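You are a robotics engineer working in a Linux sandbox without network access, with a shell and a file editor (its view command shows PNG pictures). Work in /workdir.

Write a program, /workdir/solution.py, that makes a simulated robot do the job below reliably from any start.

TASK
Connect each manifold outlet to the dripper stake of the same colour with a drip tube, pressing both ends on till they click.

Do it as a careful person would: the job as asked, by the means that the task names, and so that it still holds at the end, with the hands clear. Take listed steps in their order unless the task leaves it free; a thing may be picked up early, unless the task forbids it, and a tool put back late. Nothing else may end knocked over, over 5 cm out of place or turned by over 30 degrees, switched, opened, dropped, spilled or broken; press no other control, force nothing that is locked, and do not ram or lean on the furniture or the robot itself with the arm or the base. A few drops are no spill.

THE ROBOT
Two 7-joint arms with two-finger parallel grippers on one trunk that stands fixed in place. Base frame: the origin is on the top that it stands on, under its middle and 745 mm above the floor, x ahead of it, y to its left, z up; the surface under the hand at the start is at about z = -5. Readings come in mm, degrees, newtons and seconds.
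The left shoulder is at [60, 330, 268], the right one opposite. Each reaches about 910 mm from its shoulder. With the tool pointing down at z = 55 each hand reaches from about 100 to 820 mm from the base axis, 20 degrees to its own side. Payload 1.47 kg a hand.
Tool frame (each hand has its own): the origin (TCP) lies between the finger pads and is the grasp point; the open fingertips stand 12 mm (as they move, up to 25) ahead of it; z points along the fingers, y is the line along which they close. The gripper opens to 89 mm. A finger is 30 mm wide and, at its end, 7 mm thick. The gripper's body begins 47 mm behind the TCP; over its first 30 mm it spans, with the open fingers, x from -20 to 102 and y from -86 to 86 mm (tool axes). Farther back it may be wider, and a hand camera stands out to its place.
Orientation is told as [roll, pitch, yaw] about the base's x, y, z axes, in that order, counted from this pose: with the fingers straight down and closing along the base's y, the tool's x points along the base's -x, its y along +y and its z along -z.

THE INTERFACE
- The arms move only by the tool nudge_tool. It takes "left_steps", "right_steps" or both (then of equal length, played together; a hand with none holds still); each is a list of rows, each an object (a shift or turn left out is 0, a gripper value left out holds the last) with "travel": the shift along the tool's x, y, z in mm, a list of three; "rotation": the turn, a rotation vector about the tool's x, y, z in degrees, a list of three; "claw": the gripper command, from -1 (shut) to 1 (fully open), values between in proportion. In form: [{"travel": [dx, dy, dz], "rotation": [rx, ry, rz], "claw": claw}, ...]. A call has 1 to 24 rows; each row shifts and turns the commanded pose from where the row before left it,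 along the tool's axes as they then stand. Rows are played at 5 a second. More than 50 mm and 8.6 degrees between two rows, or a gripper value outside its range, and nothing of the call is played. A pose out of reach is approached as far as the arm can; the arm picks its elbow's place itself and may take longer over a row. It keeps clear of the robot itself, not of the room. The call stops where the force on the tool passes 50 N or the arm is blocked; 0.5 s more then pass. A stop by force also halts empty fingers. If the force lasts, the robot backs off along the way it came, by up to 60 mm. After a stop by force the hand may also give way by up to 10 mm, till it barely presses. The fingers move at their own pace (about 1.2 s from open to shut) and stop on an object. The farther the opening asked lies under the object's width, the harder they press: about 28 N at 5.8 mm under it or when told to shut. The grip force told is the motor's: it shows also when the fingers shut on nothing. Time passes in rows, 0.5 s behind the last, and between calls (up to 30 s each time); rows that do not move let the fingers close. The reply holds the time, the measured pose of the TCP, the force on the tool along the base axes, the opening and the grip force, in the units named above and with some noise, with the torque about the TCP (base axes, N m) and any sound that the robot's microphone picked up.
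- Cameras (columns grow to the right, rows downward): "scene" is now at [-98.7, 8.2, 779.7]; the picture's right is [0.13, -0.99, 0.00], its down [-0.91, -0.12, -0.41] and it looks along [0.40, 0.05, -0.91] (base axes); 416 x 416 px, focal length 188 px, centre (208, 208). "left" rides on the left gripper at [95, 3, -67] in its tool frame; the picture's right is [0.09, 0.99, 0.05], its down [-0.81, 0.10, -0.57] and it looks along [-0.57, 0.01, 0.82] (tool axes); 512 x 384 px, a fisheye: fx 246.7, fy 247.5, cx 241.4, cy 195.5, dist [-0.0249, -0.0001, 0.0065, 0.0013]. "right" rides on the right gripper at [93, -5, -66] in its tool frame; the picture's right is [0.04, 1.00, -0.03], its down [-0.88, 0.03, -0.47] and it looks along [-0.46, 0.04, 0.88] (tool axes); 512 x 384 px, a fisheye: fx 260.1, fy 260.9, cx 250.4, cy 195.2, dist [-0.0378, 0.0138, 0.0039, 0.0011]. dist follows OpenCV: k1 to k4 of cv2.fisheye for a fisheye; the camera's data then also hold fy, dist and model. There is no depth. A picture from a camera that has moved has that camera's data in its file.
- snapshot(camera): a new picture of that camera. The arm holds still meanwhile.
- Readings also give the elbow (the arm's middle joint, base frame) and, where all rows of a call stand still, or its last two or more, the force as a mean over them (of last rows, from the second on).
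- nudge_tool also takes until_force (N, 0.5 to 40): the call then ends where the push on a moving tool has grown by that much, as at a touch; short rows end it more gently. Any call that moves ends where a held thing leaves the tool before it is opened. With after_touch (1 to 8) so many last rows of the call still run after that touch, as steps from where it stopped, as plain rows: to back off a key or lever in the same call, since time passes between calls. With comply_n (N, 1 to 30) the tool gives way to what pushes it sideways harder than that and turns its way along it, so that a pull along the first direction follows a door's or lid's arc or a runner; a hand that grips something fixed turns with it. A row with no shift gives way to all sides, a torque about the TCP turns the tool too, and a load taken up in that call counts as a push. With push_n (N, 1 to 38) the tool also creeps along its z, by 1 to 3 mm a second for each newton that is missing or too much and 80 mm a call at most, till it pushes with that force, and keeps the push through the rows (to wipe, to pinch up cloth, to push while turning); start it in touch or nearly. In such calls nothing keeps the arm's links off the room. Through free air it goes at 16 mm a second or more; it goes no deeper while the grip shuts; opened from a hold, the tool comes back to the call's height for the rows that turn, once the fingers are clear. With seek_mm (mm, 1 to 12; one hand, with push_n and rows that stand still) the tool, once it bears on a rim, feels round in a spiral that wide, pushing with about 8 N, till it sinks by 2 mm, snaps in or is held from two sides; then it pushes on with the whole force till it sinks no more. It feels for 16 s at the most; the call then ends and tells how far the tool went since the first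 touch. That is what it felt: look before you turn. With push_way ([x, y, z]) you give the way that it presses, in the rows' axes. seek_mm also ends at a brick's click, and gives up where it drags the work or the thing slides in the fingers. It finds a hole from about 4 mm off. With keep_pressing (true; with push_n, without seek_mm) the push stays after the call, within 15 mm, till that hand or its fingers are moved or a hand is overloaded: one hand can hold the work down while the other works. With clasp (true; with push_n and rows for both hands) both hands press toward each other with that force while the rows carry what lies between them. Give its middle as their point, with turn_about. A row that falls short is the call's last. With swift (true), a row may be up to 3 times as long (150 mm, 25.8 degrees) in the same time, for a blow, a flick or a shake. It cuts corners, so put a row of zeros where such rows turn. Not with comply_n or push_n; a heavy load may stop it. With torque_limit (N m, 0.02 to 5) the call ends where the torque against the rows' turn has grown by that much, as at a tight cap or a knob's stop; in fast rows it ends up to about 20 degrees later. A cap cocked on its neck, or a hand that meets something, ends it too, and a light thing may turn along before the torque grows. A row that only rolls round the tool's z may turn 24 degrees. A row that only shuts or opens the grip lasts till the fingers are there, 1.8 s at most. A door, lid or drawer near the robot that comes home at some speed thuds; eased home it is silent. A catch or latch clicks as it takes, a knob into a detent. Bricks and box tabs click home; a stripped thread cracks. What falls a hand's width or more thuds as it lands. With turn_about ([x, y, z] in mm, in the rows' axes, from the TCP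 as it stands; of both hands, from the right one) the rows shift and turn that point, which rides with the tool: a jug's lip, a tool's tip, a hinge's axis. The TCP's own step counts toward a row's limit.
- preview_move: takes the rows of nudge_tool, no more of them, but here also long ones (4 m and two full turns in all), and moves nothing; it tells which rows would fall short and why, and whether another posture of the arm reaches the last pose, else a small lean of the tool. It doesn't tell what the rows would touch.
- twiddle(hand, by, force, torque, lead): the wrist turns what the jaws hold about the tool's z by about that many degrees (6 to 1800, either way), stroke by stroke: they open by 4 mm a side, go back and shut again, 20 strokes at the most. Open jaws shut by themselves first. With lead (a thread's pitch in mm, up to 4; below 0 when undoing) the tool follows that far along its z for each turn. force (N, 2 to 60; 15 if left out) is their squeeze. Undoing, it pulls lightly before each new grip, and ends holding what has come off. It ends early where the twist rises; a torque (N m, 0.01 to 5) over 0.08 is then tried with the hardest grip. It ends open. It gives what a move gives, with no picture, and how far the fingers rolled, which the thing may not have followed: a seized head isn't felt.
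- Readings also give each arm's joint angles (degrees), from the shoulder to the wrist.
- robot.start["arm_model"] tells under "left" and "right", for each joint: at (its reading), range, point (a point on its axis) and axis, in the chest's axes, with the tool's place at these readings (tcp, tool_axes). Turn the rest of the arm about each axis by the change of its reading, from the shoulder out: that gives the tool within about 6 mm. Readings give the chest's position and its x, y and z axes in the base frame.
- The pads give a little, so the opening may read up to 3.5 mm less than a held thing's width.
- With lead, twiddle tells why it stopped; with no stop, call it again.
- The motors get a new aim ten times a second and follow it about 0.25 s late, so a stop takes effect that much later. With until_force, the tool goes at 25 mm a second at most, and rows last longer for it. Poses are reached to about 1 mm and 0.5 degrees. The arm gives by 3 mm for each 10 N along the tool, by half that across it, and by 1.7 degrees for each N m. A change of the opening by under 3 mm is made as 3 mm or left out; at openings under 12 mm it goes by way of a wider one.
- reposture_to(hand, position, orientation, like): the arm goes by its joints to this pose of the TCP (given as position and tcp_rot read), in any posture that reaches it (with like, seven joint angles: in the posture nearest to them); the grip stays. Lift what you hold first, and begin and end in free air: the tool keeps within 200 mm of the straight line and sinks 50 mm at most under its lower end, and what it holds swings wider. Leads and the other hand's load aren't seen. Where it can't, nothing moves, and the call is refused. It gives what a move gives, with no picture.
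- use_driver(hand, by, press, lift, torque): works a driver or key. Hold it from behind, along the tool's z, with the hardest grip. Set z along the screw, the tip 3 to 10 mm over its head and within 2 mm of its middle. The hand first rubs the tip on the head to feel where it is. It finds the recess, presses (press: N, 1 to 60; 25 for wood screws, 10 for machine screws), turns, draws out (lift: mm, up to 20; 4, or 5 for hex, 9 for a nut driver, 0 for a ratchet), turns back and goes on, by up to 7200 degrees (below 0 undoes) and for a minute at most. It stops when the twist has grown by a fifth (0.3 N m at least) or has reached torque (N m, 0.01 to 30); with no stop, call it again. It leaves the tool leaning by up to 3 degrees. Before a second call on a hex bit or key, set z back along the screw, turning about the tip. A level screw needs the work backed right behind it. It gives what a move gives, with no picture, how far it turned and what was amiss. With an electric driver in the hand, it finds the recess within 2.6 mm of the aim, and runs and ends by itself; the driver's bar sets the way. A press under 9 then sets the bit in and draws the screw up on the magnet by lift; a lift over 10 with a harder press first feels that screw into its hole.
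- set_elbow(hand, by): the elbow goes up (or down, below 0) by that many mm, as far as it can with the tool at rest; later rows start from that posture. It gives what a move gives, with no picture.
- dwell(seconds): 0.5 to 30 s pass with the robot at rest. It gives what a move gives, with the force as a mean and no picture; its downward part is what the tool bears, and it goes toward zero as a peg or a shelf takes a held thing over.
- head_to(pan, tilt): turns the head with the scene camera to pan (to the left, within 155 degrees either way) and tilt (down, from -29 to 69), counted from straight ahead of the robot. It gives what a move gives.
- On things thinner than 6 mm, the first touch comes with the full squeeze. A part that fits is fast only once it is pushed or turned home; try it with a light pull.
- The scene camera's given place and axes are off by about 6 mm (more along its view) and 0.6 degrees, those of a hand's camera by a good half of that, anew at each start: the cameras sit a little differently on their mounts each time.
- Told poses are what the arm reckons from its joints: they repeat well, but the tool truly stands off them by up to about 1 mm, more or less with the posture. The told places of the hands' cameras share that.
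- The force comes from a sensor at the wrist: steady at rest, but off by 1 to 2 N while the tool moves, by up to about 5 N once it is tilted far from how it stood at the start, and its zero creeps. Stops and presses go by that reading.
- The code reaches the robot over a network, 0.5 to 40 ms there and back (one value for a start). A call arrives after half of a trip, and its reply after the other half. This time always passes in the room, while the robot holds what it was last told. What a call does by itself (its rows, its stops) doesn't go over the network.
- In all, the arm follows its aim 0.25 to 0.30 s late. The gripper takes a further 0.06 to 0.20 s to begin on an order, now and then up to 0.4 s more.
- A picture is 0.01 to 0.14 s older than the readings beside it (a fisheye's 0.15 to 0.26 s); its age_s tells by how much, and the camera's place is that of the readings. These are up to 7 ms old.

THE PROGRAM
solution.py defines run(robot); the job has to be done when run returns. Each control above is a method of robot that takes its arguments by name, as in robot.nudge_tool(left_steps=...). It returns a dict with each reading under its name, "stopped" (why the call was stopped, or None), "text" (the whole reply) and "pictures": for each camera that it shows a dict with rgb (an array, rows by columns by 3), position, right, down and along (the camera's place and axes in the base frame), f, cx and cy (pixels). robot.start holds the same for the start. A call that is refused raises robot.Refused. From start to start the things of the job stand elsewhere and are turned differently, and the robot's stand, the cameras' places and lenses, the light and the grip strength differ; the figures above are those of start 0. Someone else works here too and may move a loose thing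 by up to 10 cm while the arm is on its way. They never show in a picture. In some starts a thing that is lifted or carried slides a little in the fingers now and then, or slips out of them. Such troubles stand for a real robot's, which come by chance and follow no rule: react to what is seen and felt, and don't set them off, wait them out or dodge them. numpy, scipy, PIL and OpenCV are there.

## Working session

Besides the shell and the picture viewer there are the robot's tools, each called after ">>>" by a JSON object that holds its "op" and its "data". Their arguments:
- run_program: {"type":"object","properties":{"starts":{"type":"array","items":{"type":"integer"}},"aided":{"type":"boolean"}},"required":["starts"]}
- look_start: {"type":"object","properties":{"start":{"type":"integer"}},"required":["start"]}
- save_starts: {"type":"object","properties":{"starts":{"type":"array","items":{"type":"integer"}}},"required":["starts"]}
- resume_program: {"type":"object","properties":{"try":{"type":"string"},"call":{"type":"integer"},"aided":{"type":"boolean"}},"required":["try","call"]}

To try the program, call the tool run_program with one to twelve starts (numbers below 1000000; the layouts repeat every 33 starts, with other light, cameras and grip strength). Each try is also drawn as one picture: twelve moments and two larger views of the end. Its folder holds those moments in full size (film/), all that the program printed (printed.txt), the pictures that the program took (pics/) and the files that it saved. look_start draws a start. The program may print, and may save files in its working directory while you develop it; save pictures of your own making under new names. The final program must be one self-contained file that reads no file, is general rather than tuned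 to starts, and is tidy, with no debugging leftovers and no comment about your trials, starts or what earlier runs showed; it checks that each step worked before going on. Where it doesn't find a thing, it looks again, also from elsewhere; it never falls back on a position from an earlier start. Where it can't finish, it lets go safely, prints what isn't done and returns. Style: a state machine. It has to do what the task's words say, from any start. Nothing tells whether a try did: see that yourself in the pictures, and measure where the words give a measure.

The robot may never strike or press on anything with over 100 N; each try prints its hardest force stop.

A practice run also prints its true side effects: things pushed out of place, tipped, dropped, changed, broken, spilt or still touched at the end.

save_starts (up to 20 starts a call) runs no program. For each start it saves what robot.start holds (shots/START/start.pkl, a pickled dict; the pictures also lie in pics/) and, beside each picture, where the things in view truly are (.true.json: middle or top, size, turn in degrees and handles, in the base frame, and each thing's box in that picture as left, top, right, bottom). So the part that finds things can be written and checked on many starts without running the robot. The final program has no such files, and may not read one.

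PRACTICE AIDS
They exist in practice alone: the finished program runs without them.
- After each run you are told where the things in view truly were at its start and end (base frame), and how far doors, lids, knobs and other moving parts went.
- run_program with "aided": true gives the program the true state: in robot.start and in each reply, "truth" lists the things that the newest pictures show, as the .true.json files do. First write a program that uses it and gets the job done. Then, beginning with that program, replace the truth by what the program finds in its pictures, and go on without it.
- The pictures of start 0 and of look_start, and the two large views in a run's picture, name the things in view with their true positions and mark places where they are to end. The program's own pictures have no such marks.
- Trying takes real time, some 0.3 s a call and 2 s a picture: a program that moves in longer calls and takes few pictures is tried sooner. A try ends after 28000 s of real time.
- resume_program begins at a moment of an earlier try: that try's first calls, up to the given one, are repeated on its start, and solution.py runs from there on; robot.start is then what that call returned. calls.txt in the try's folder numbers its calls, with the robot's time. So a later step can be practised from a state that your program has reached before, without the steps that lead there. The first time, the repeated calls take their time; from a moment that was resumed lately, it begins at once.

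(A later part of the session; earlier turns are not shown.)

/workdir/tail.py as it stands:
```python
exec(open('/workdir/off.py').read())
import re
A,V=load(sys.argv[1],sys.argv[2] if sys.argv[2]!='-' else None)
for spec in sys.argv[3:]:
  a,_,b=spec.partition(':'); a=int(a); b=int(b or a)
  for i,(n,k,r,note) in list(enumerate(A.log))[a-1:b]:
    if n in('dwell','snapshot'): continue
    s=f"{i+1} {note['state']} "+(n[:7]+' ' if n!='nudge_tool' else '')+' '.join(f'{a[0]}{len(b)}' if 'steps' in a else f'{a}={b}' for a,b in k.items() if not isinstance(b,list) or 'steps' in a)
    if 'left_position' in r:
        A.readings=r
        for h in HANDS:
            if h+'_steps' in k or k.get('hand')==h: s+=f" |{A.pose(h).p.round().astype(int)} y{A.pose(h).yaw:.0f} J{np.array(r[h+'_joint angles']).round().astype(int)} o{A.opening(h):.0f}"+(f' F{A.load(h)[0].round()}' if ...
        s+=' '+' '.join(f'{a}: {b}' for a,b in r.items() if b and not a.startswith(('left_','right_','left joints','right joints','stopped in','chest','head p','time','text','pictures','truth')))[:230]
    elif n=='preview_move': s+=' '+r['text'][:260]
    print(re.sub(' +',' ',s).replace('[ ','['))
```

View /workdir/v/a.png

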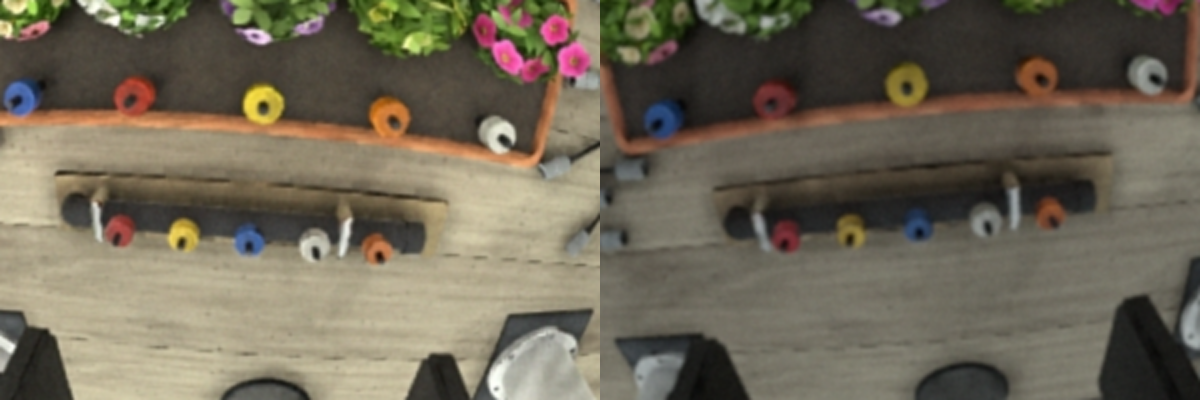

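```bash
cd /workdir && grep ":\|#" runs/029_start34/trace.txt | awk '$1<1110' | cut -c1-90; awk '$1>=1111 && $1<=1222' runs/029_start34/trace.txt | grep -v "plan\|back \|seen [0-9]" | cut -c1-120;  python3 tail.py 29 34 1219:1234 | grep -v preview | cut -c1-125
```

```text
90 # inject lay
100 # laid left 8.2 45 30.0
222 joined 3 {'click': 1}
286 # inject loseO
289 seat: the right hand has lost its connector
398 joined 2 {'click': 1}
434 # inject lay
445 # laid right 8.2 45 15.0
578 joined 1 {'click': 1}
593 # inject drop
598 hold_out: the right hand has lost its connector
640 take: the hanging connector is out of reach
654 hold_out: the right hand fell short of [ 631. -131.  358.]
761 joined 4 {'click': 1}
850 seat: the connector did not find its barb
934 seat: the connector did not find its barb
1020 seat: the connector did not find its barb
1038 take: the hanging connector is out of reach
1108 # inject loseS
1111 seat: the left hand has lost its connector
1126 pull -5/2.9/3 -12/2.9/3 -7/2.9/3 -16/2.9/3 -17/3.0/3 -16/3.3/3 -17/5.2/3 1/9.9/3
1137 hang r O [ 23.9 -34.6 -46.6] [-69.3 -24.6 -67.8] 0.11 err[-0.5  0.6 -0.3] dtilt 0
1137   no take 104 False 
1137   no take 84 False 
1137   no take 124 False 
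1137   no take 64 False 
1137   no take 144 False 
1137 take: the hanging connector is out of reach
1154 hang r O [ 25.5 -38.4 -28.1] [-56.4 -16.9 -80.8] 0.08 err[-2.6 16.8 19.7] dtilt -11
1154 take: the hanging connector is not to be seen
1171 hang r O [ 24.6 -37.5 -38.2] [-64.3 -28.3 -71.2] 0.09 err[-2.3  8.5  8.2] dtilt -2
1171 take: the hanging connector is not to be seen
1187 # laid right 8.2 45 15.0
1205 pick left [643.1 -10.6   3.8] 8.2 -16.0 -18.0 38.0 36.0 moved 11 13 err[-2.8 -0.5 -3.2] dtilt -13
1209   touch 1.6 opening 16.3
1220 hang l S [-32.7  39.4   5.5] [ 86.1   7.7 -50.2] 0.22 err[-1.9 -0.5 -1. ] dtilt -3
1220   no take -76 False 
1220   no take -56 False 
1222 take: stopped in row 14 (right hand): the arm was blocked (hand on something outside); the commanded pose is now th
1222 take r14 |[603 -31 128] y234 J[-30 59 43 108 89 63 42] o64 F[-2. 1. -1.] stopped: stopped in row 14 (right hand): the ar
1224 recover r1 |[603 -30 128] y234 J[-30 59 44 108 89 63 42] o64 F[-2. 1. -1.] hardest press of base, trunk or arm so far: 4
1226 recover r9 |[598 -46 126] y234 J[-31 58 43 109 88 65 43] o64 F[-2. 1. -1.] stopped: stopped in row 3 (right hand): the a
1228 recover r1 |[598 -46 126] y234 J[-31 58 43 109 88 65 43] o64 F[-2. 1. -1.] hardest press of base, trunk or arm so far: 4
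1230 recover r9 |[595 -64 123] y234 J[-33 58 42 110 86 66 43] o64 stopped: stopped in row 3 (right hand): the arm was blocked
1232 recover r1 |[595 -64 124] y234 J[-33 58 42 110 86 66 43] o64 F[-2. 1. -1.] hardest press of base, trunk or arm so far: 4
1234 recover r9 |[576 -147 123] y238 J[-42 59 38 111 78 78 42] o64 stopped: stopped in row 8 (right hand): the force on the t
```

```bash
cd /workdir && wc -l src/*.py && cat src/a_geometry.py src/b_vision.py
```

```text
  111 src/a_geometry.py
  271 src/b_vision.py
  186 src/c_connectors.py
  148 src/d_arms.py
  219 src/e_grips.py
  595 src/f_job.py
 1530 total
"""Connects each manifold outlet to the dripper stake of its colour with a drip tube.

One hand lifts a tube so that its far connector hangs mouth down, and the other hand takes
that connector. The first hand lets go and takes the end that now hangs. Both connectors are
set on their barbs and pressed till they snap. Lengths are in mm, angles in degrees.
"""
from collections import Counter, namedtuple
from dataclasses import dataclass
from functools import cache
from itertools import combinations, product

import cv2
import numpy as np
from scipy import ndimage
from scipy.optimize import least_squares, linear_sum_assignment
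from scipy.spatial.transform import Rotation

HANDS = ("left", "right")
SIDE = {"left": 1, "right": -1}
OTHER = {"left": "right", "right": "left"}
SHOULDER = {hand: np.array([60.0, 330.0 * SIDE[hand], 268.0]) for hand in HANDS}
FEET = np.array([(60.0, 330.0, 60.0), (60.0, -330.0, 60.0), (0.0, 0.0, 52.0)])     # x, y, radius
UP = np.array([0.0, 0.0, 1.0])
FINGERTIP = 24.0                        # ahead of the TCP, with the jaws nearly shut


# ---------------------------------------------------------------- geometry

# yaw is the heading of the hand camera's side, counted on past 180 as the wrist is wound.
Pose = namedtuple("Pose", "p R yaw")


def norm(v):
    return np.linalg.norm(v, axis=-1)


def unit(v):
    v = np.asarray(v, float)
    return v / np.maximum(norm(v), 1e-9)[..., None]


def wrap(angle):
    return (angle + 180.0) % 360.0 - 180.0


def toward(angle):
    t = np.radians(angle)
    return np.stack([np.cos(t), np.sin(t), 0.0 * t], axis=-1)


def heading(v):
    return float(np.degrees(np.arctan2(v[1], v[0])))


def angle_between(a, b):
    return float(np.degrees(np.arccos(np.clip(unit(a) @ unit(b), -1.0, 1.0))))


def turn(vector):
    return Rotation.from_rotvec(vector, degrees=True).as_matrix()


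def turn_vector(R):
    return Rotation.from_matrix(R).as_rotvec(degrees=True)


def at_height(p, z):
    return np.array([p[0], p[1], z])


def tool_axes(yaw, lean=0.0, way=-UP):
    """Axes of a tool that points along `way`, then leans its wrist to the camera's side."""
    z = unit(way)
    x = unit(toward(yaw) - z * (z @ toward(yaw)))
    return np.column_stack([x, np.cross(z, x), z]) @ turn([0.0, -lean, 0.0])


def tool_pose(place, yaw, lean=0.0, way=-UP, point=(0.0, 0.0, 0.0)):
    """The pose that brings `point` of the tool to `place`."""
    R = tool_axes(yaw, lean, way)
    return Pose(np.asarray(place, float) - R @ point, R, yaw)


def shifted(pose, by):
    return pose._replace(p=pose.p + by)


def yaw_and_swing(R, near):
    """Splits an orientation into a yaw close to `near` and the tilt that remains."""
    axis = unit(np.cross(R[:, 2], -UP))
    upright = turn(axis * angle_between(R[:, 2], -UP)) @ R
    return near + wrap(heading(upright[:, 0]) - near), turn_vector(upright.T @ R)


def between(a, b, t):
    """The pose a share t of the way from a to b; the yaw goes the way that the wrist allows."""
    (yaw_a, swing_a), (yaw_b, swing_b) = yaw_and_swing(a.R, a.yaw), yaw_and_swing(b.R, b.yaw)
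    yaw = yaw_a + t * (yaw_b - yaw_a)
    R = tool_axes(yaw) @ turn(swing_a + t * (swing_b - swing_a))
    return Pose(a.p + t * (b.p - a.p), R, yaw)


def turn_needed(a, b):
    (yaw_a, swing_a), (yaw_b, swing_b) = yaw_and_swing(a.R, a.yaw), yaw_and_swing(b.R, b.yaw)
    return abs(yaw_b - yaw_a) + norm(swing_b - swing_a)


def row_between(a, b):
    return {"travel": (a.R.T @ (b.p - a.p)).tolist(), "rotation": turn_vector(a.R.T @ b.R).tolist()}


# ---------------------------------------------------------------- pictures

class View:
    """A hand camera's picture. `mounting` is how that camera sits off its told place."""

    def __init__(self, picture, mounting, tool, opening):
        self.rgb = cv2.GaussianBlur(np.asarray(picture["rgb"], np.float32), (0, 0), 0.6)
        self.told_p = np.array(picture["position"], float)
        self.told_R = np.column_stack([picture["right"], picture["down"], picture["along"]])
        self.focal = np.array([picture["f"], picture["fy"]])
        self.centre = np.array([picture["cx"], picture["cy"]])
        self.lens = np.r_[picture["dist"][::-1], 1.0]
        self.mounting, self.tool, self.opening = mounting, tool, opening
        self.remount()

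    def remount(self):
        self.p = self.told_p + self.told_R @ self.mounting[:3]
        self.R = self.told_R @ turn(self.mounting[3:])

    def project(self, points):
        q = (points - self.p) @ self.R
        off_axis = np.arctan2(norm(q[..., :2]), q[..., 2])
        bent = off_axis * np.polyval(self.lens, np.minimum(off_axis, 1.3) ** 2)
        return unit(q[..., :2]) * bent[..., None] * self.focal + self.centre

    def rays(self, pixels):
        m = (pixels - self.centre) / self.focal
        off_axis = bent = norm(m)[..., None]
        for _ in range(8):
            off_axis = bent / np.polyval(self.lens, off_axis ** 2)
        return np.concatenate([unit(m) * np.sin(off_axis), np.cos(off_axis)], axis=-1) @ self.R.T

    def pixels_per_mm(self, point):
        return self.focal[0] / norm(point - self.p)

    def shows(self, points):
        """Whether the points lie in the picture and not behind the camera's own gripper."""
        pixels = self.project(points)
        size = np.array(self.rgb.shape[1::-1])
        shown = np.all((pixels > 2) & (pixels < size - 3), axis=-1)
        shown &= norm(pixels - self.centre) < 0.5 * size[0]
        eye, q = (self.p - self.tool.p) @ self.tool.R, (points - self.tool.p) @ self.tool.R
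        for x in (17.0, 0.0, -17.0):
            share = (eye[0] - x) / np.maximum(eye[0] - q[..., 0], 1e-6)
            cut = eye + share[..., None] * (q - eye)
            out, z = np.abs(cut[..., 1]) - self.opening / 2, cut[..., 2]
            finger = (z < FINGERTIP + 3) & (out > -3) & (out < 18)
            linkage = (z < -10) & (out > -8) & (out < 60)
            shown &= ~((share < 1) & (finger | linkage | (z < -48)))
        return shown

    def at(self, image, points):
        return sample(image, self.project(points))


def sample(image, pixels):
    """Bilinear values of an image at an array of (column, row) places."""
    flat = np.asarray(pixels, np.float32).reshape(-1, 2)
    padded = np.vstack([flat, np.zeros((1024 - len(flat) % 1024, 2), np.float32)])
    values = cv2.remap(image, padded.reshape(-1, 1024, 2), None, cv2.INTER_LINEAR)
    return values.reshape(len(padded), -1)[:len(flat)].reshape(np.shape(pixels)[:-1] + image.shape[2:])


def ramp(value, low, high):
    return np.clip((value - low) / (high - low), 0.0, 1.0)


def chroma(rgb):
    return (rgb + 4.0) / (rgb + 4.0).sum(axis=-1, keepdims=True)


def level_grid(centre, half, pitch, z):
    ticks = np.arange(-half, half + 0.1, pitch)
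    x, y = np.meshgrid(centre[0] + ticks, centre[1] + ticks)
    return np.stack([x, y, np.full_like(x, z)], axis=-1)


Outline = namedtuple("Outline", "radial axial pixels normals")


def cylinder_outline(view, centre, axis, radius, half):
    """Points on a cylinder's outline, as offsets from its middle and as pixels with normals."""
    to_eye = view.p - centre
    facing = to_eye - (to_eye @ axis) * axis
    grazing = np.arccos(min(1.0, radius / max(norm(facing), 1e-6)))
    around = np.radians(np.arange(-172.5, 180.0, 15.0))
    spots = []
    for end in (-1, 1):
        face_shown = end * (to_eye @ axis) > half
        spots += [(phi, end) for phi in around if (abs(phi) > grazing) == face_shown]
    if 2 * half * norm(facing) / norm(to_eye) * view.pixels_per_mm(centre) > 4:
        spots += list(product((-grazing, grazing), np.linspace(-0.8, 0.8, round(half * 0.7))))
    phi, axial = np.array(spots).T
    radial = np.outer(np.cos(phi), unit(facing)) + np.outer(np.sin(phi), np.cross(axis, unit(facing)))
    points = centre + radius * radial + half * np.outer(axial, axis)
    tangents = np.where(np.abs(axial)[:, None] == 1, np.cross(axis, radial), axis)
    pixels = view.project(points)
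    normals = unit((view.project(points + 0.1 * tangents) - pixels)[:, ::-1] * [1, -1])
    normals *= np.sign(np.sum(normals * (pixels - view.project(centre)), axis=1))[:, None]
    return Outline(radial, axial, pixels, normals)


def snap_to_edges(view, outline, reach, likeness):
    """Shifts outline points along their normals to where the object's colour ends."""
    offsets = np.arange(-reach - 2.5, reach + 2.6, 0.5)
    colours = sample(view.rgb, outline.pixels[:, None] + offsets[:, None] * outline.normals[:, None])
    like = likeness(colours)
    step = norm(colours[:, 6:-2] - colours[:, 2:-6])
    score = np.sqrt(step) * like[:, :-8] * (1.0 - 0.8 * like[:, 8:])
    best = 1 + np.argmax((score * np.exp(-0.3 * (offsets[4:-4] / reach) ** 2))[:, 1:-1], axis=1)
    each = np.arange(len(best))
    for _ in range(3):
        uphill = np.argmax([step[each, best + i] for i in (-1, 0, 1)], axis=0) - 1
        best = np.clip(best + uphill, 1, step.shape[1] - 2)
    before, peak, after = (step[each, best + i] for i in (-1, 0, 1))
    shift = offsets[4:-4][best] + 0.25 * (after - before) / np.maximum(2 * peak - before - after, 1e-3)
    good = (peak >= np.maximum(before, after)) & (peak > 7) & (score[each, best] > 0.7)
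    pixels = outline.pixels + shift[:, None] * outline.normals
    return Outline(outline.radial[good], outline.axial[good], pixels[good], outline.normals[good])


def edge_errors(view, edges, centre, axis, radius, half):
    points = centre + radius * edges.radial + half * np.outer(edges.axial, axis)
    return np.sum((view.project(points) - edges.pixels) * edges.normals, axis=1)


# ---------------------------------------------------------------- outlets and stakes

PAIRS = 5
COLLAR_RADIUS, COLLAR_HALF = 12.0, 6.0
OUTLET_HEIGHT, STAKE_HEIGHT = 54.0, 95.0        # collar tops over the bench, roughly
BARB = 12.0                                     # stands on each collar
STRIP = 230.0                                   # from the stakes to the bare strip behind the planter


def disc_rows(view, height, pitches):
    """Rows of evenly spaced, plainly coloured discs at a height, as (score, places), best first."""
    grid = level_grid(view.tool.p, 400.0, 2.0, height)
    lab = cv2.cvtColor(view.at(view.rgb, grid) / 255.0, cv2.COLOR_RGB2Lab) * np.float32([0.8, 1, 1])

    def ring(radius):
        steps = np.round(toward(np.arange(0.0, 360.0, 30.0))[:, :2] * radius / 2.0).astype(int)
        return np.array([np.roll(lab, step, axis=(0, 1)) for step in steps])

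    inner = ring(8.0)
    colour = np.median(inner, axis=0)
    disc = ramp(norm(inner - colour), 30, 12).mean(0) * ramp(norm(ring(18.0) - colour), 12, 28).mean(0) ** 2
    disc = cv2.GaussianBlur(disc * ramp(norm(colour), 35, 50) * view.shows(grid), (0, 0), 0.8)
    nearby = ndimage.maximum_filter(disc, 5)
    peaks = np.argwhere((disc == ndimage.maximum_filter(disc, 9)) & (disc > 0.15))
    rows = []
    for first, last in combinations(sorted(peaks, key=lambda peak: -peak[0]), 2):
        if pitches[0] < 2.0 * norm(last - first) / (PAIRS - 1) < pitches[1]:
            cells = tuple(np.round(np.linspace(first, last, PAIRS)).astype(int).T)
            rows.append((np.sqrt(nearby[cells]).mean(), grid[cells]))
    return sorted(rows, key=lambda row: -row[0])[:8]


def find_ports(view):
    """Rough tops of the outlets, then of the stakes, each row from left to right; or None."""
    found, best = None, 0.55
    for (score_a, outlets), (score_b, stakes) in product(disc_rows(view, OUTLET_HEIGHT - 6, (41, 59)),
                                                         disc_rows(view, STAKE_HEIGHT - 6, (62, 88))):
        parallel = angle_between(outlets[0] - outlets[-1], stakes[0] - stakes[-1]) < 15
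        apart = (stakes - outlets).mean(axis=0)[:2]
        facing = abs(heading(stakes[0] - stakes[-1]) - 90) < 45 and abs(heading(apart)) < 45
        if parallel and facing and 90 < norm(apart) < 160 and score_a * score_b > best ** 2:
            found, best = np.vstack([outlets, stakes]), np.sqrt(score_a * score_b)
    return found


def collar_colour(view, top):
    return np.median(view.at(view.rgb, top + 8.0 * toward(np.arange(0.0, 360.0, 15.0))), axis=0)


def collar_edges(view, top, colour, radius, half, reach):
    def likeness(rgb):
        return ramp(norm(chroma(rgb) - chroma(colour)), 0.2, 0.08) * ramp(norm(rgb) / norm(colour), 0.3, 0.5)

    return snap_to_edges(view, cylinder_outline(view, top - half * UP, UP, radius, half), reach, likeness)


def adjust_ports(views, tops, colours):
    """Fits the collars and the cameras' mountings to all views; returns tops and scatter (px)."""
    sizes = np.array([[COLLAR_RADIUS, COLLAR_HALF]] * 2)
    start = np.r_[np.zeros(12), sizes.ravel(), tops.ravel()]
    spread = np.r_[np.tile([3.0] * 3 + [0.4] * 3, 2), [1.0] * 4, [30.0] * tops.size]

    def unpack(x):
        for hand, mounting in zip(HANDS, x[:12].reshape(2, 6)):
            for view in views[hand]:
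                view.mounting[:] = mounting
                view.remount()
        return x[16:].reshape(-1, 3), np.repeat(x[12:16].reshape(2, 2), PAIRS, axis=0)

    def errors(x, sightings):
        places, size = unpack(x)
        parts = [(x - start) / spread]
        for view, port, edges in sightings:
            radius, half = size[port, :1], size[port, 1:]
            parts.append(edge_errors(view, edges, places[port] - half * UP, UP, radius, half))
        return np.concatenate(parts)

    x = start
    for reach in (9.0, 6.0, 4.0, 2.5, 2.0):
        places, size = unpack(x)
        sightings = []
        for hand in HANDS:
            for view in views[hand]:
                shown = np.flatnonzero(view.shows(places))
                seen = [collar_edges(view, places[i], colours[hand][i], *size[i], reach) for i in shown]
                if seen:
                    port = np.repeat(shown, [len(edges.axial) for edges in seen])
                    sightings.append((view, port, Outline(*map(np.concatenate, zip(*seen)))))
        fit = least_squares(errors, x, args=(sightings,), loss="soft_l1", f_scale=reach / 5, max_nfev=12)
        x = fit.x
    return unpack(x)[0], float(np.median(np.abs(fit.fun[len(x):])))


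def pair_by_colour(colours):
    """For each stake the outlet of its colour, and the worst mismatch among the pairs."""
    shades = [chroma(np.array(seen)) for seen in colours.values()]
    cost = np.mean([norm(shade[PAIRS:, None] - shade[None, :PAIRS]) for shade in shades], axis=0)
    stakes, outlets = linear_sum_assignment(cost)
    return outlets, cost[stakes, outlets].max()


class Bench:
    """The fixed things. u runs leftward along the stakes, v from them towards the plants."""

    # Middle and half size in u and v, and height: planter, flowers, stakes, the manifold's
    # board and pipe, the room that fitted tubes take, the plants in the corners, the fence.
    BOXES = np.array([(0, 42, 212, 70, 62), (0, 65, 185, 38, 125), (0, 0, 162, 13, 135),
                      (0, -117, 170, 30, 14), (0, -117, 148, 20, 50), (0, -60, 115, 70, 130),
                      (527, 301, 90, 90, 295), (-531, 301, 90, 90, 235), (0, 440, 700, 50, 300)])

    def __init__(self, tops):
        self.outlets, self.stakes = tops[:PAIRS], tops[PAIRS:]
        self.z = self.outlets[:, 2].mean() - OUTLET_HEIGHT
        self.origin = at_height(self.stakes.mean(axis=0), self.z)
        self.yaw = heading(self.stakes[0] - self.stakes[-1]) - 90.0
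        self.u, self.v = toward(self.yaw + 90.0), toward(self.yaw)
        self.axes = np.array([self.u, self.v, UP])
        self.ahead = np.clip(-self.origin[1], -100.0, 100.0)        # a u that both arms reach well

    def point(self, u, v, height):
        return self.origin + np.array([u, v, height]) @ self.axes

    def local(self, points):
        return (points - self.origin) @ self.axes.T

    def clearance(self, points):
        """Distance of the points from the things on the bench and from the robot's feet."""
        q = self.local(points)[..., None, :]
        beside = np.abs(q[..., :2] - self.BOXES[:, :2]) - self.BOXES[:, 2:4]
        out = np.concatenate([beside, q[..., 2:] - self.BOXES[:, 4:]], axis=-1)
        boxes = norm(np.maximum(out, 0.0)) + np.minimum(out.max(axis=-1), 0.0)
        feet = norm(points[..., None, :2] - FEET[:, :2]) - FEET[:, 2]
        return np.minimum(boxes.min(axis=-1), feet.min(axis=-1))

    def in_sight(self, view, points):
        """Whether points on the bench top are in the picture with nothing fixed before them."""
        slant = (view.p - points) / (view.p[2] - points[..., 2:])
        free = np.all(np.abs(self.local(points)[..., :2]) < (630, 390), axis=-1) & view.shows(points)
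        for rise, margin in ((0.0, 0.0), (45.0, -6.0), (105.0, -6.0)):
            free &= self.clearance(points + rise * slant) > margin
        for top in np.vstack([self.outlets, self.stakes]):
            free &= norm(np.cross(unit(slant), top + 18.0 * UP - view.p)) > 22.0
        return free
```

```bash
cd /workdir && cat src/c_connectors.py
```

```text
# ---------------------------------------------------------------- connectors

BODY_RADIUS, BODY_HALF = 8.2, 14.5              # the grey part; a black boot joins it to the tube
TUBE_RADIUS = 2.8

# mouth is the direction from the grey part's centre to its open end. With the tube's radius,
# this stands for a stretch of tube, and mouth points along it.
Connector = namedtuple("Connector", "centre mouth score radius", defaults=[1.0, BODY_RADIUS])


class Palette:
    """Tells connectors and tubes from wood, by how the bare bench looks in the same picture."""

    def __init__(self, view, bench):
        places = level_grid(bench.origin, 500.0, 20.0, bench.z)
        places = places[bench.in_sight(view, places)]
        self.view = view
        self.wood = np.median(view.at(view.rgb, places) if len(places) else view.rgb.reshape(-1, 3), axis=0)

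    def brightness(self, rgb):
        return rgb.sum(axis=-1) / self.wood.sum()

    def grey(self, rgb):
        bluer = np.log((rgb + 6.0) / (self.wood + 6.0)) @ np.float32([-0.6, -0.4, 1.0])
        return ramp(bluer, 0.04, 0.10) * ramp(bluer, 0.75, 0.55) * ramp(self.brightness(rgb), 0.3, 0.42)

    def black(self, rgb):
        return ramp(self.brightness(rgb), 0.7, 0.48)

    def connector_at(self, points):
        return np.mean(self.grey(self.view.at(self.view.rgb, points)) * self.view.shows(points)) > 0.4


class TopView:
    """A square of the bench as if seen from above, searched for lying things of a given radius."""

    HEADINGS = toward(np.arange(0.0, 360.0, 10.0))

    def __init__(self, view, bench, centre, half, radius):
        palette = Palette(view, bench)
        self.radius, self.grid = radius, level_grid(centre, half, 2.0, bench.z + radius)
        rgb, self.shown = view.at(view.rgb, self.grid), view.shows(self.grid)
        self.black = np.float32(palette.black(rgb) * self.shown)
        self.grey = np.float32(palette.grey(rgb) * self.shown) * (1 - self.black)
        likely = cv2.blur(self.grey, (5, 5)) if radius == BODY_RADIUS else self.black
        steep = norm(view.p - self.grid) < 1.3 * (view.p[2] - bench.z) + 90.0
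        cells = np.argwhere((likely > 0.5) & steep)
        self.cells = cells[bench.in_sight(view, self.grid[tuple(cells.T)])]

    def share(self, image, along, across):
        """For each likely cell and each heading, the image's mean at these offsets."""
        a, b = np.array(list(product(along, across))).T
        offsets = a[:, None] * self.HEADINGS[:, None] + b[:, None] * np.cross(UP, self.HEADINGS)[:, None]
        return sample(image, self.cells[:, None, None, ::-1] + offsets[..., :2] / 2.0).mean(axis=-1)

    def flanks(self, image, along, across):
        left, right = self.share(image, along, [across]), self.share(image, along, [-across])
        return 0.82 * np.minimum(left, right) + 0.18 * np.maximum(left, right)

    def peaks(self, score):
        places, best, found = self.grid[tuple(self.cells.T)], score.max(axis=1), []
        for i in np.argsort(-best)[:np.sum(best > 0.55)]:
            if all(norm(places[i] - other.centre) > 14.0 for other in found):
                near = norm(places - places[i]) < 7.0
                alike = self.HEADINGS @ self.HEADINGS[np.argmax(score[i])] > 0.5
                weight = np.maximum(score[near] - 0.8 * best[i], 0.0) * alike
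                place = np.average(places[near], axis=0, weights=weight.sum(axis=1))
                found.append(Connector(place, unit(weight.sum(axis=0) @ self.HEADINGS), best[i], self.radius))
        return found


def lying_connectors(view, bench, centre, half):
    """Connectors that lie on the bench within a square: grey oblongs with a black tail."""
    top = TopView(view, bench, centre, half, BODY_RADIUS)
    score = top.share(top.grey, (-12, -6, 0, 6, 12), (-5.5, 0, 5.5)) ** 2
    score *= (1 - top.flanks(top.grey, (-10, 0, 10), 14)) * (1 - 0.7 * top.share(top.grey, (21,), (-4, 4)))
    score *= top.share(ndimage.maximum_filter(top.black, 3), (-19, -24, -29, -34), (0,))
    score *= 0.5 + 0.55 * top.share(ndimage.maximum_filter(top.black + ~top.shown, 7), (-44, -52, -60), (0,))
    return top.peaks(score * (1 - top.flanks(top.black + top.grey, (-24, -32, -40), 11)))


def lying_stretches(view, bench, centre, half):
    """Stretches of tube that lie on the bench within a square: black lines with bare wood beside them."""
    top = TopView(view, bench, centre, half, TUBE_RADIUS)
    taken = ndimage.maximum_filter(top.black + ~top.shown, 3)
    bare = 1 - top.share(taken, (-16, -8, 0, 8, 16), (-18, -14, -10, 10, 14, 18))
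    return top.peaks(top.share(top.black, (-16, -8, 0, 8, 16), (0,)) * bare ** 6)


def colour_gap(a, b):
    """How unlike two colours are; a change of hue counts for more than one of shade."""
    ratio = np.log((a + 10.0) / (b + 10.0))
    shade = ratio.mean(axis=-1, keepdims=True)
    return np.hypot(shade[..., 0], 3.0 * norm(ratio - shade))


def connector_match(view, centres, mouths, slack):
    """How well a picture shows a connector in each of these poses, to within `slack`; 0 to 1."""
    to_eye = view.p - centres
    aside = unit(np.cross(mouths, to_eye))
    front = np.cross(aside, mouths) * -np.sign(np.sum(to_eye * mouths, axis=-1, keepdims=True))

    def colours(along, across, radius=0.0):
        spots = [[centres + a * mouths + b * aside + np.sqrt(max(radius ** 2 - b ** 2, 0.0)) * front
                  for b in across] for a in along]
        return view.at(view.rgb, np.array(spots))

    def edge(inside, outside):
        gap = colour_gap(inside, outside)
        return (gap ** 2 / (gap ** 2 + 0.22 ** 2)).mean(axis=(0, 1))

    along, sides = (-10.0, -3.5, 3.5, 10.0), np.array([-1.0, 1.0])
    body = colours(along, sides * (BODY_RADIUS - slack), BODY_RADIUS)
    flanks = edge(body, colours(along, sides * (BODY_RADIUS + slack)))
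    plain = ramp(colour_gap(body[1:], body[:-1]).mean(axis=(0, 1)), 0.45, 0.08)
    lip = colours((BODY_HALF - slack - 6.0, BODY_HALF - slack, BODY_HALF + slack), (-4.0, 4.0), BODY_RADIUS)
    end = edge(lip[1:2], lip[2:]) * (1.0 - edge(lip[:1], lip[1:2]))
    tail = colours((-19.0, -25.0, -31.0), (-7.5, 0.0, 7.5)).sum(axis=-1)
    black = ramp(tail[:, 1] / (tail[:, ::2].min(axis=1) + 1.0), 1.0, 0.55).mean(axis=0)
    return flanks ** 2 * plain * (0.25 + 0.75 * end) * (0.25 + 0.75 * black)


def connector_edges(view, centre, mouth):
    aside = unit(np.cross(centre - view.p, mouth))
    own = view.at(view.rgb, np.array([centre + a * mouth + b * aside for a, b in product((0, 9), (-5, 0, 5))]))

    def likeness(rgb):
        return 0.3 + 0.7 * ramp(colour_gap(rgb[..., None, :], own).min(axis=-1), 0.5, 0.15)

    outline = cylinder_outline(view, centre, mouth, BODY_RADIUS, BODY_HALF)
    return snap_to_edges(view, outline, round(2.0 * view.pixels_per_mm(centre) + 0.3), likeness)


def polish_connector(views, centre, mouth):
    """Lays a nearly right pose on the edges in the views."""
    def errors(x, sightings):
        R = turn(x[3:6])
        parts = [edge_errors(view, edges._replace(radial=edges.radial @ R.T), centre + x[:3], R @ mouth,
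                             BODY_RADIUS + x[6], BODY_HALF + x[7]) for view, edges in zip(views, sightings)]
        return np.concatenate([x / ([4.0] * 3 + [10.0] * 3 + [0.4, 0.7])] + parts)

    for _ in range(3):
        sightings = [connector_edges(view, centre, mouth) for view in views]
        x = least_squares(errors, np.zeros(8), args=(sightings,), loss="cauchy", f_scale=0.7).x
        centre, mouth = centre + x[:3], turn(x[3:6]) @ mouth
    return centre, mouth


def fit_connector(views, guess, spread):
    """Closes in on the pose that matches all views; its score is that of the worst view."""
    draws = np.random.default_rng(0).normal(size=(700, 6))
    mean, scatter = np.r_[guess.centre, 20.0 * guess.mouth], spread * np.eye(6)
    for slack in np.linspace(3.0, 2.0, 6):
        poses = mean + np.vstack([draws, -draws]) @ scatter.T
        match = np.prod([connector_match(view, poses[:, :3], unit(poses[:, 3:]), slack) for view in views], axis=0)
        best = poses[np.argsort(-match)[:60]]
        mean, scatter = best.mean(axis=0), np.linalg.cholesky(2.0 * np.cov(best.T) + 0.1 * np.eye(6))
    centre, mouth = polish_connector(views, mean[:3], unit(mean[3:]))
    return Connector(centre, mouth, min(float(connector_match(view, centre, mouth, 2.5)) for view in views))


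def hanging_connector(views, near):
    """The best match for a connector that hangs mouth down close to a place."""
    ticks = np.arange(-105.0, 106.0, 3.5)
    places = near + np.stack(np.meshgrid(ticks, ticks, ticks[13:]), axis=-1).reshape(-1, 3)
    places = places[norm((places - near)[:, :2]) < 115.0]
    blob = np.ones(len(places))
    for view in views:
        aside = unit(np.cross(UP, view.p - near))
        ring = toward(np.arange(-120.0, 121.0, 60.0))[:, :2] @ [unit(np.cross(aside, view.p - near)), aside]
        middle = view.at(view.rgb, places)
        inside = colour_gap(view.at(view.rgb, places + 4.0 * ring[:, None]), middle)
        outside = colour_gap(view.at(view.rgb, places + 21.0 * ring[:, None]), middle)
        blob *= ramp(outside - 1.5 * inside.mean(axis=0), -0.1, 0.3).mean(axis=0) * view.shows(places)
    places = places[np.argsort(-blob)[:1500]]
    tilts = [(x, y, 0.0) for x, y in product(np.linspace(-51.0, 51.0, 7), repeat=2) if np.hypot(x, y) < 55.0]
    mouths = turn(tilts) @ -UP
    places, mouths = np.repeat(places, len(mouths), axis=0), np.tile(mouths, (len(places), 1))
    match, fits = np.prod([connector_match(view, places, mouths, 3.5) for view in views], axis=0), []
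    while len(fits) < 5 and all(fit.score < 0.25 for fit in fits):
        best = np.argmax(match)
        fits.append(fit_connector(views, Connector(places[best], mouths[best]), 3.0))
        match[norm(places - places[best]) < 12.0] = 0.0
    return max(fits, key=lambda fit: fit.score)
```

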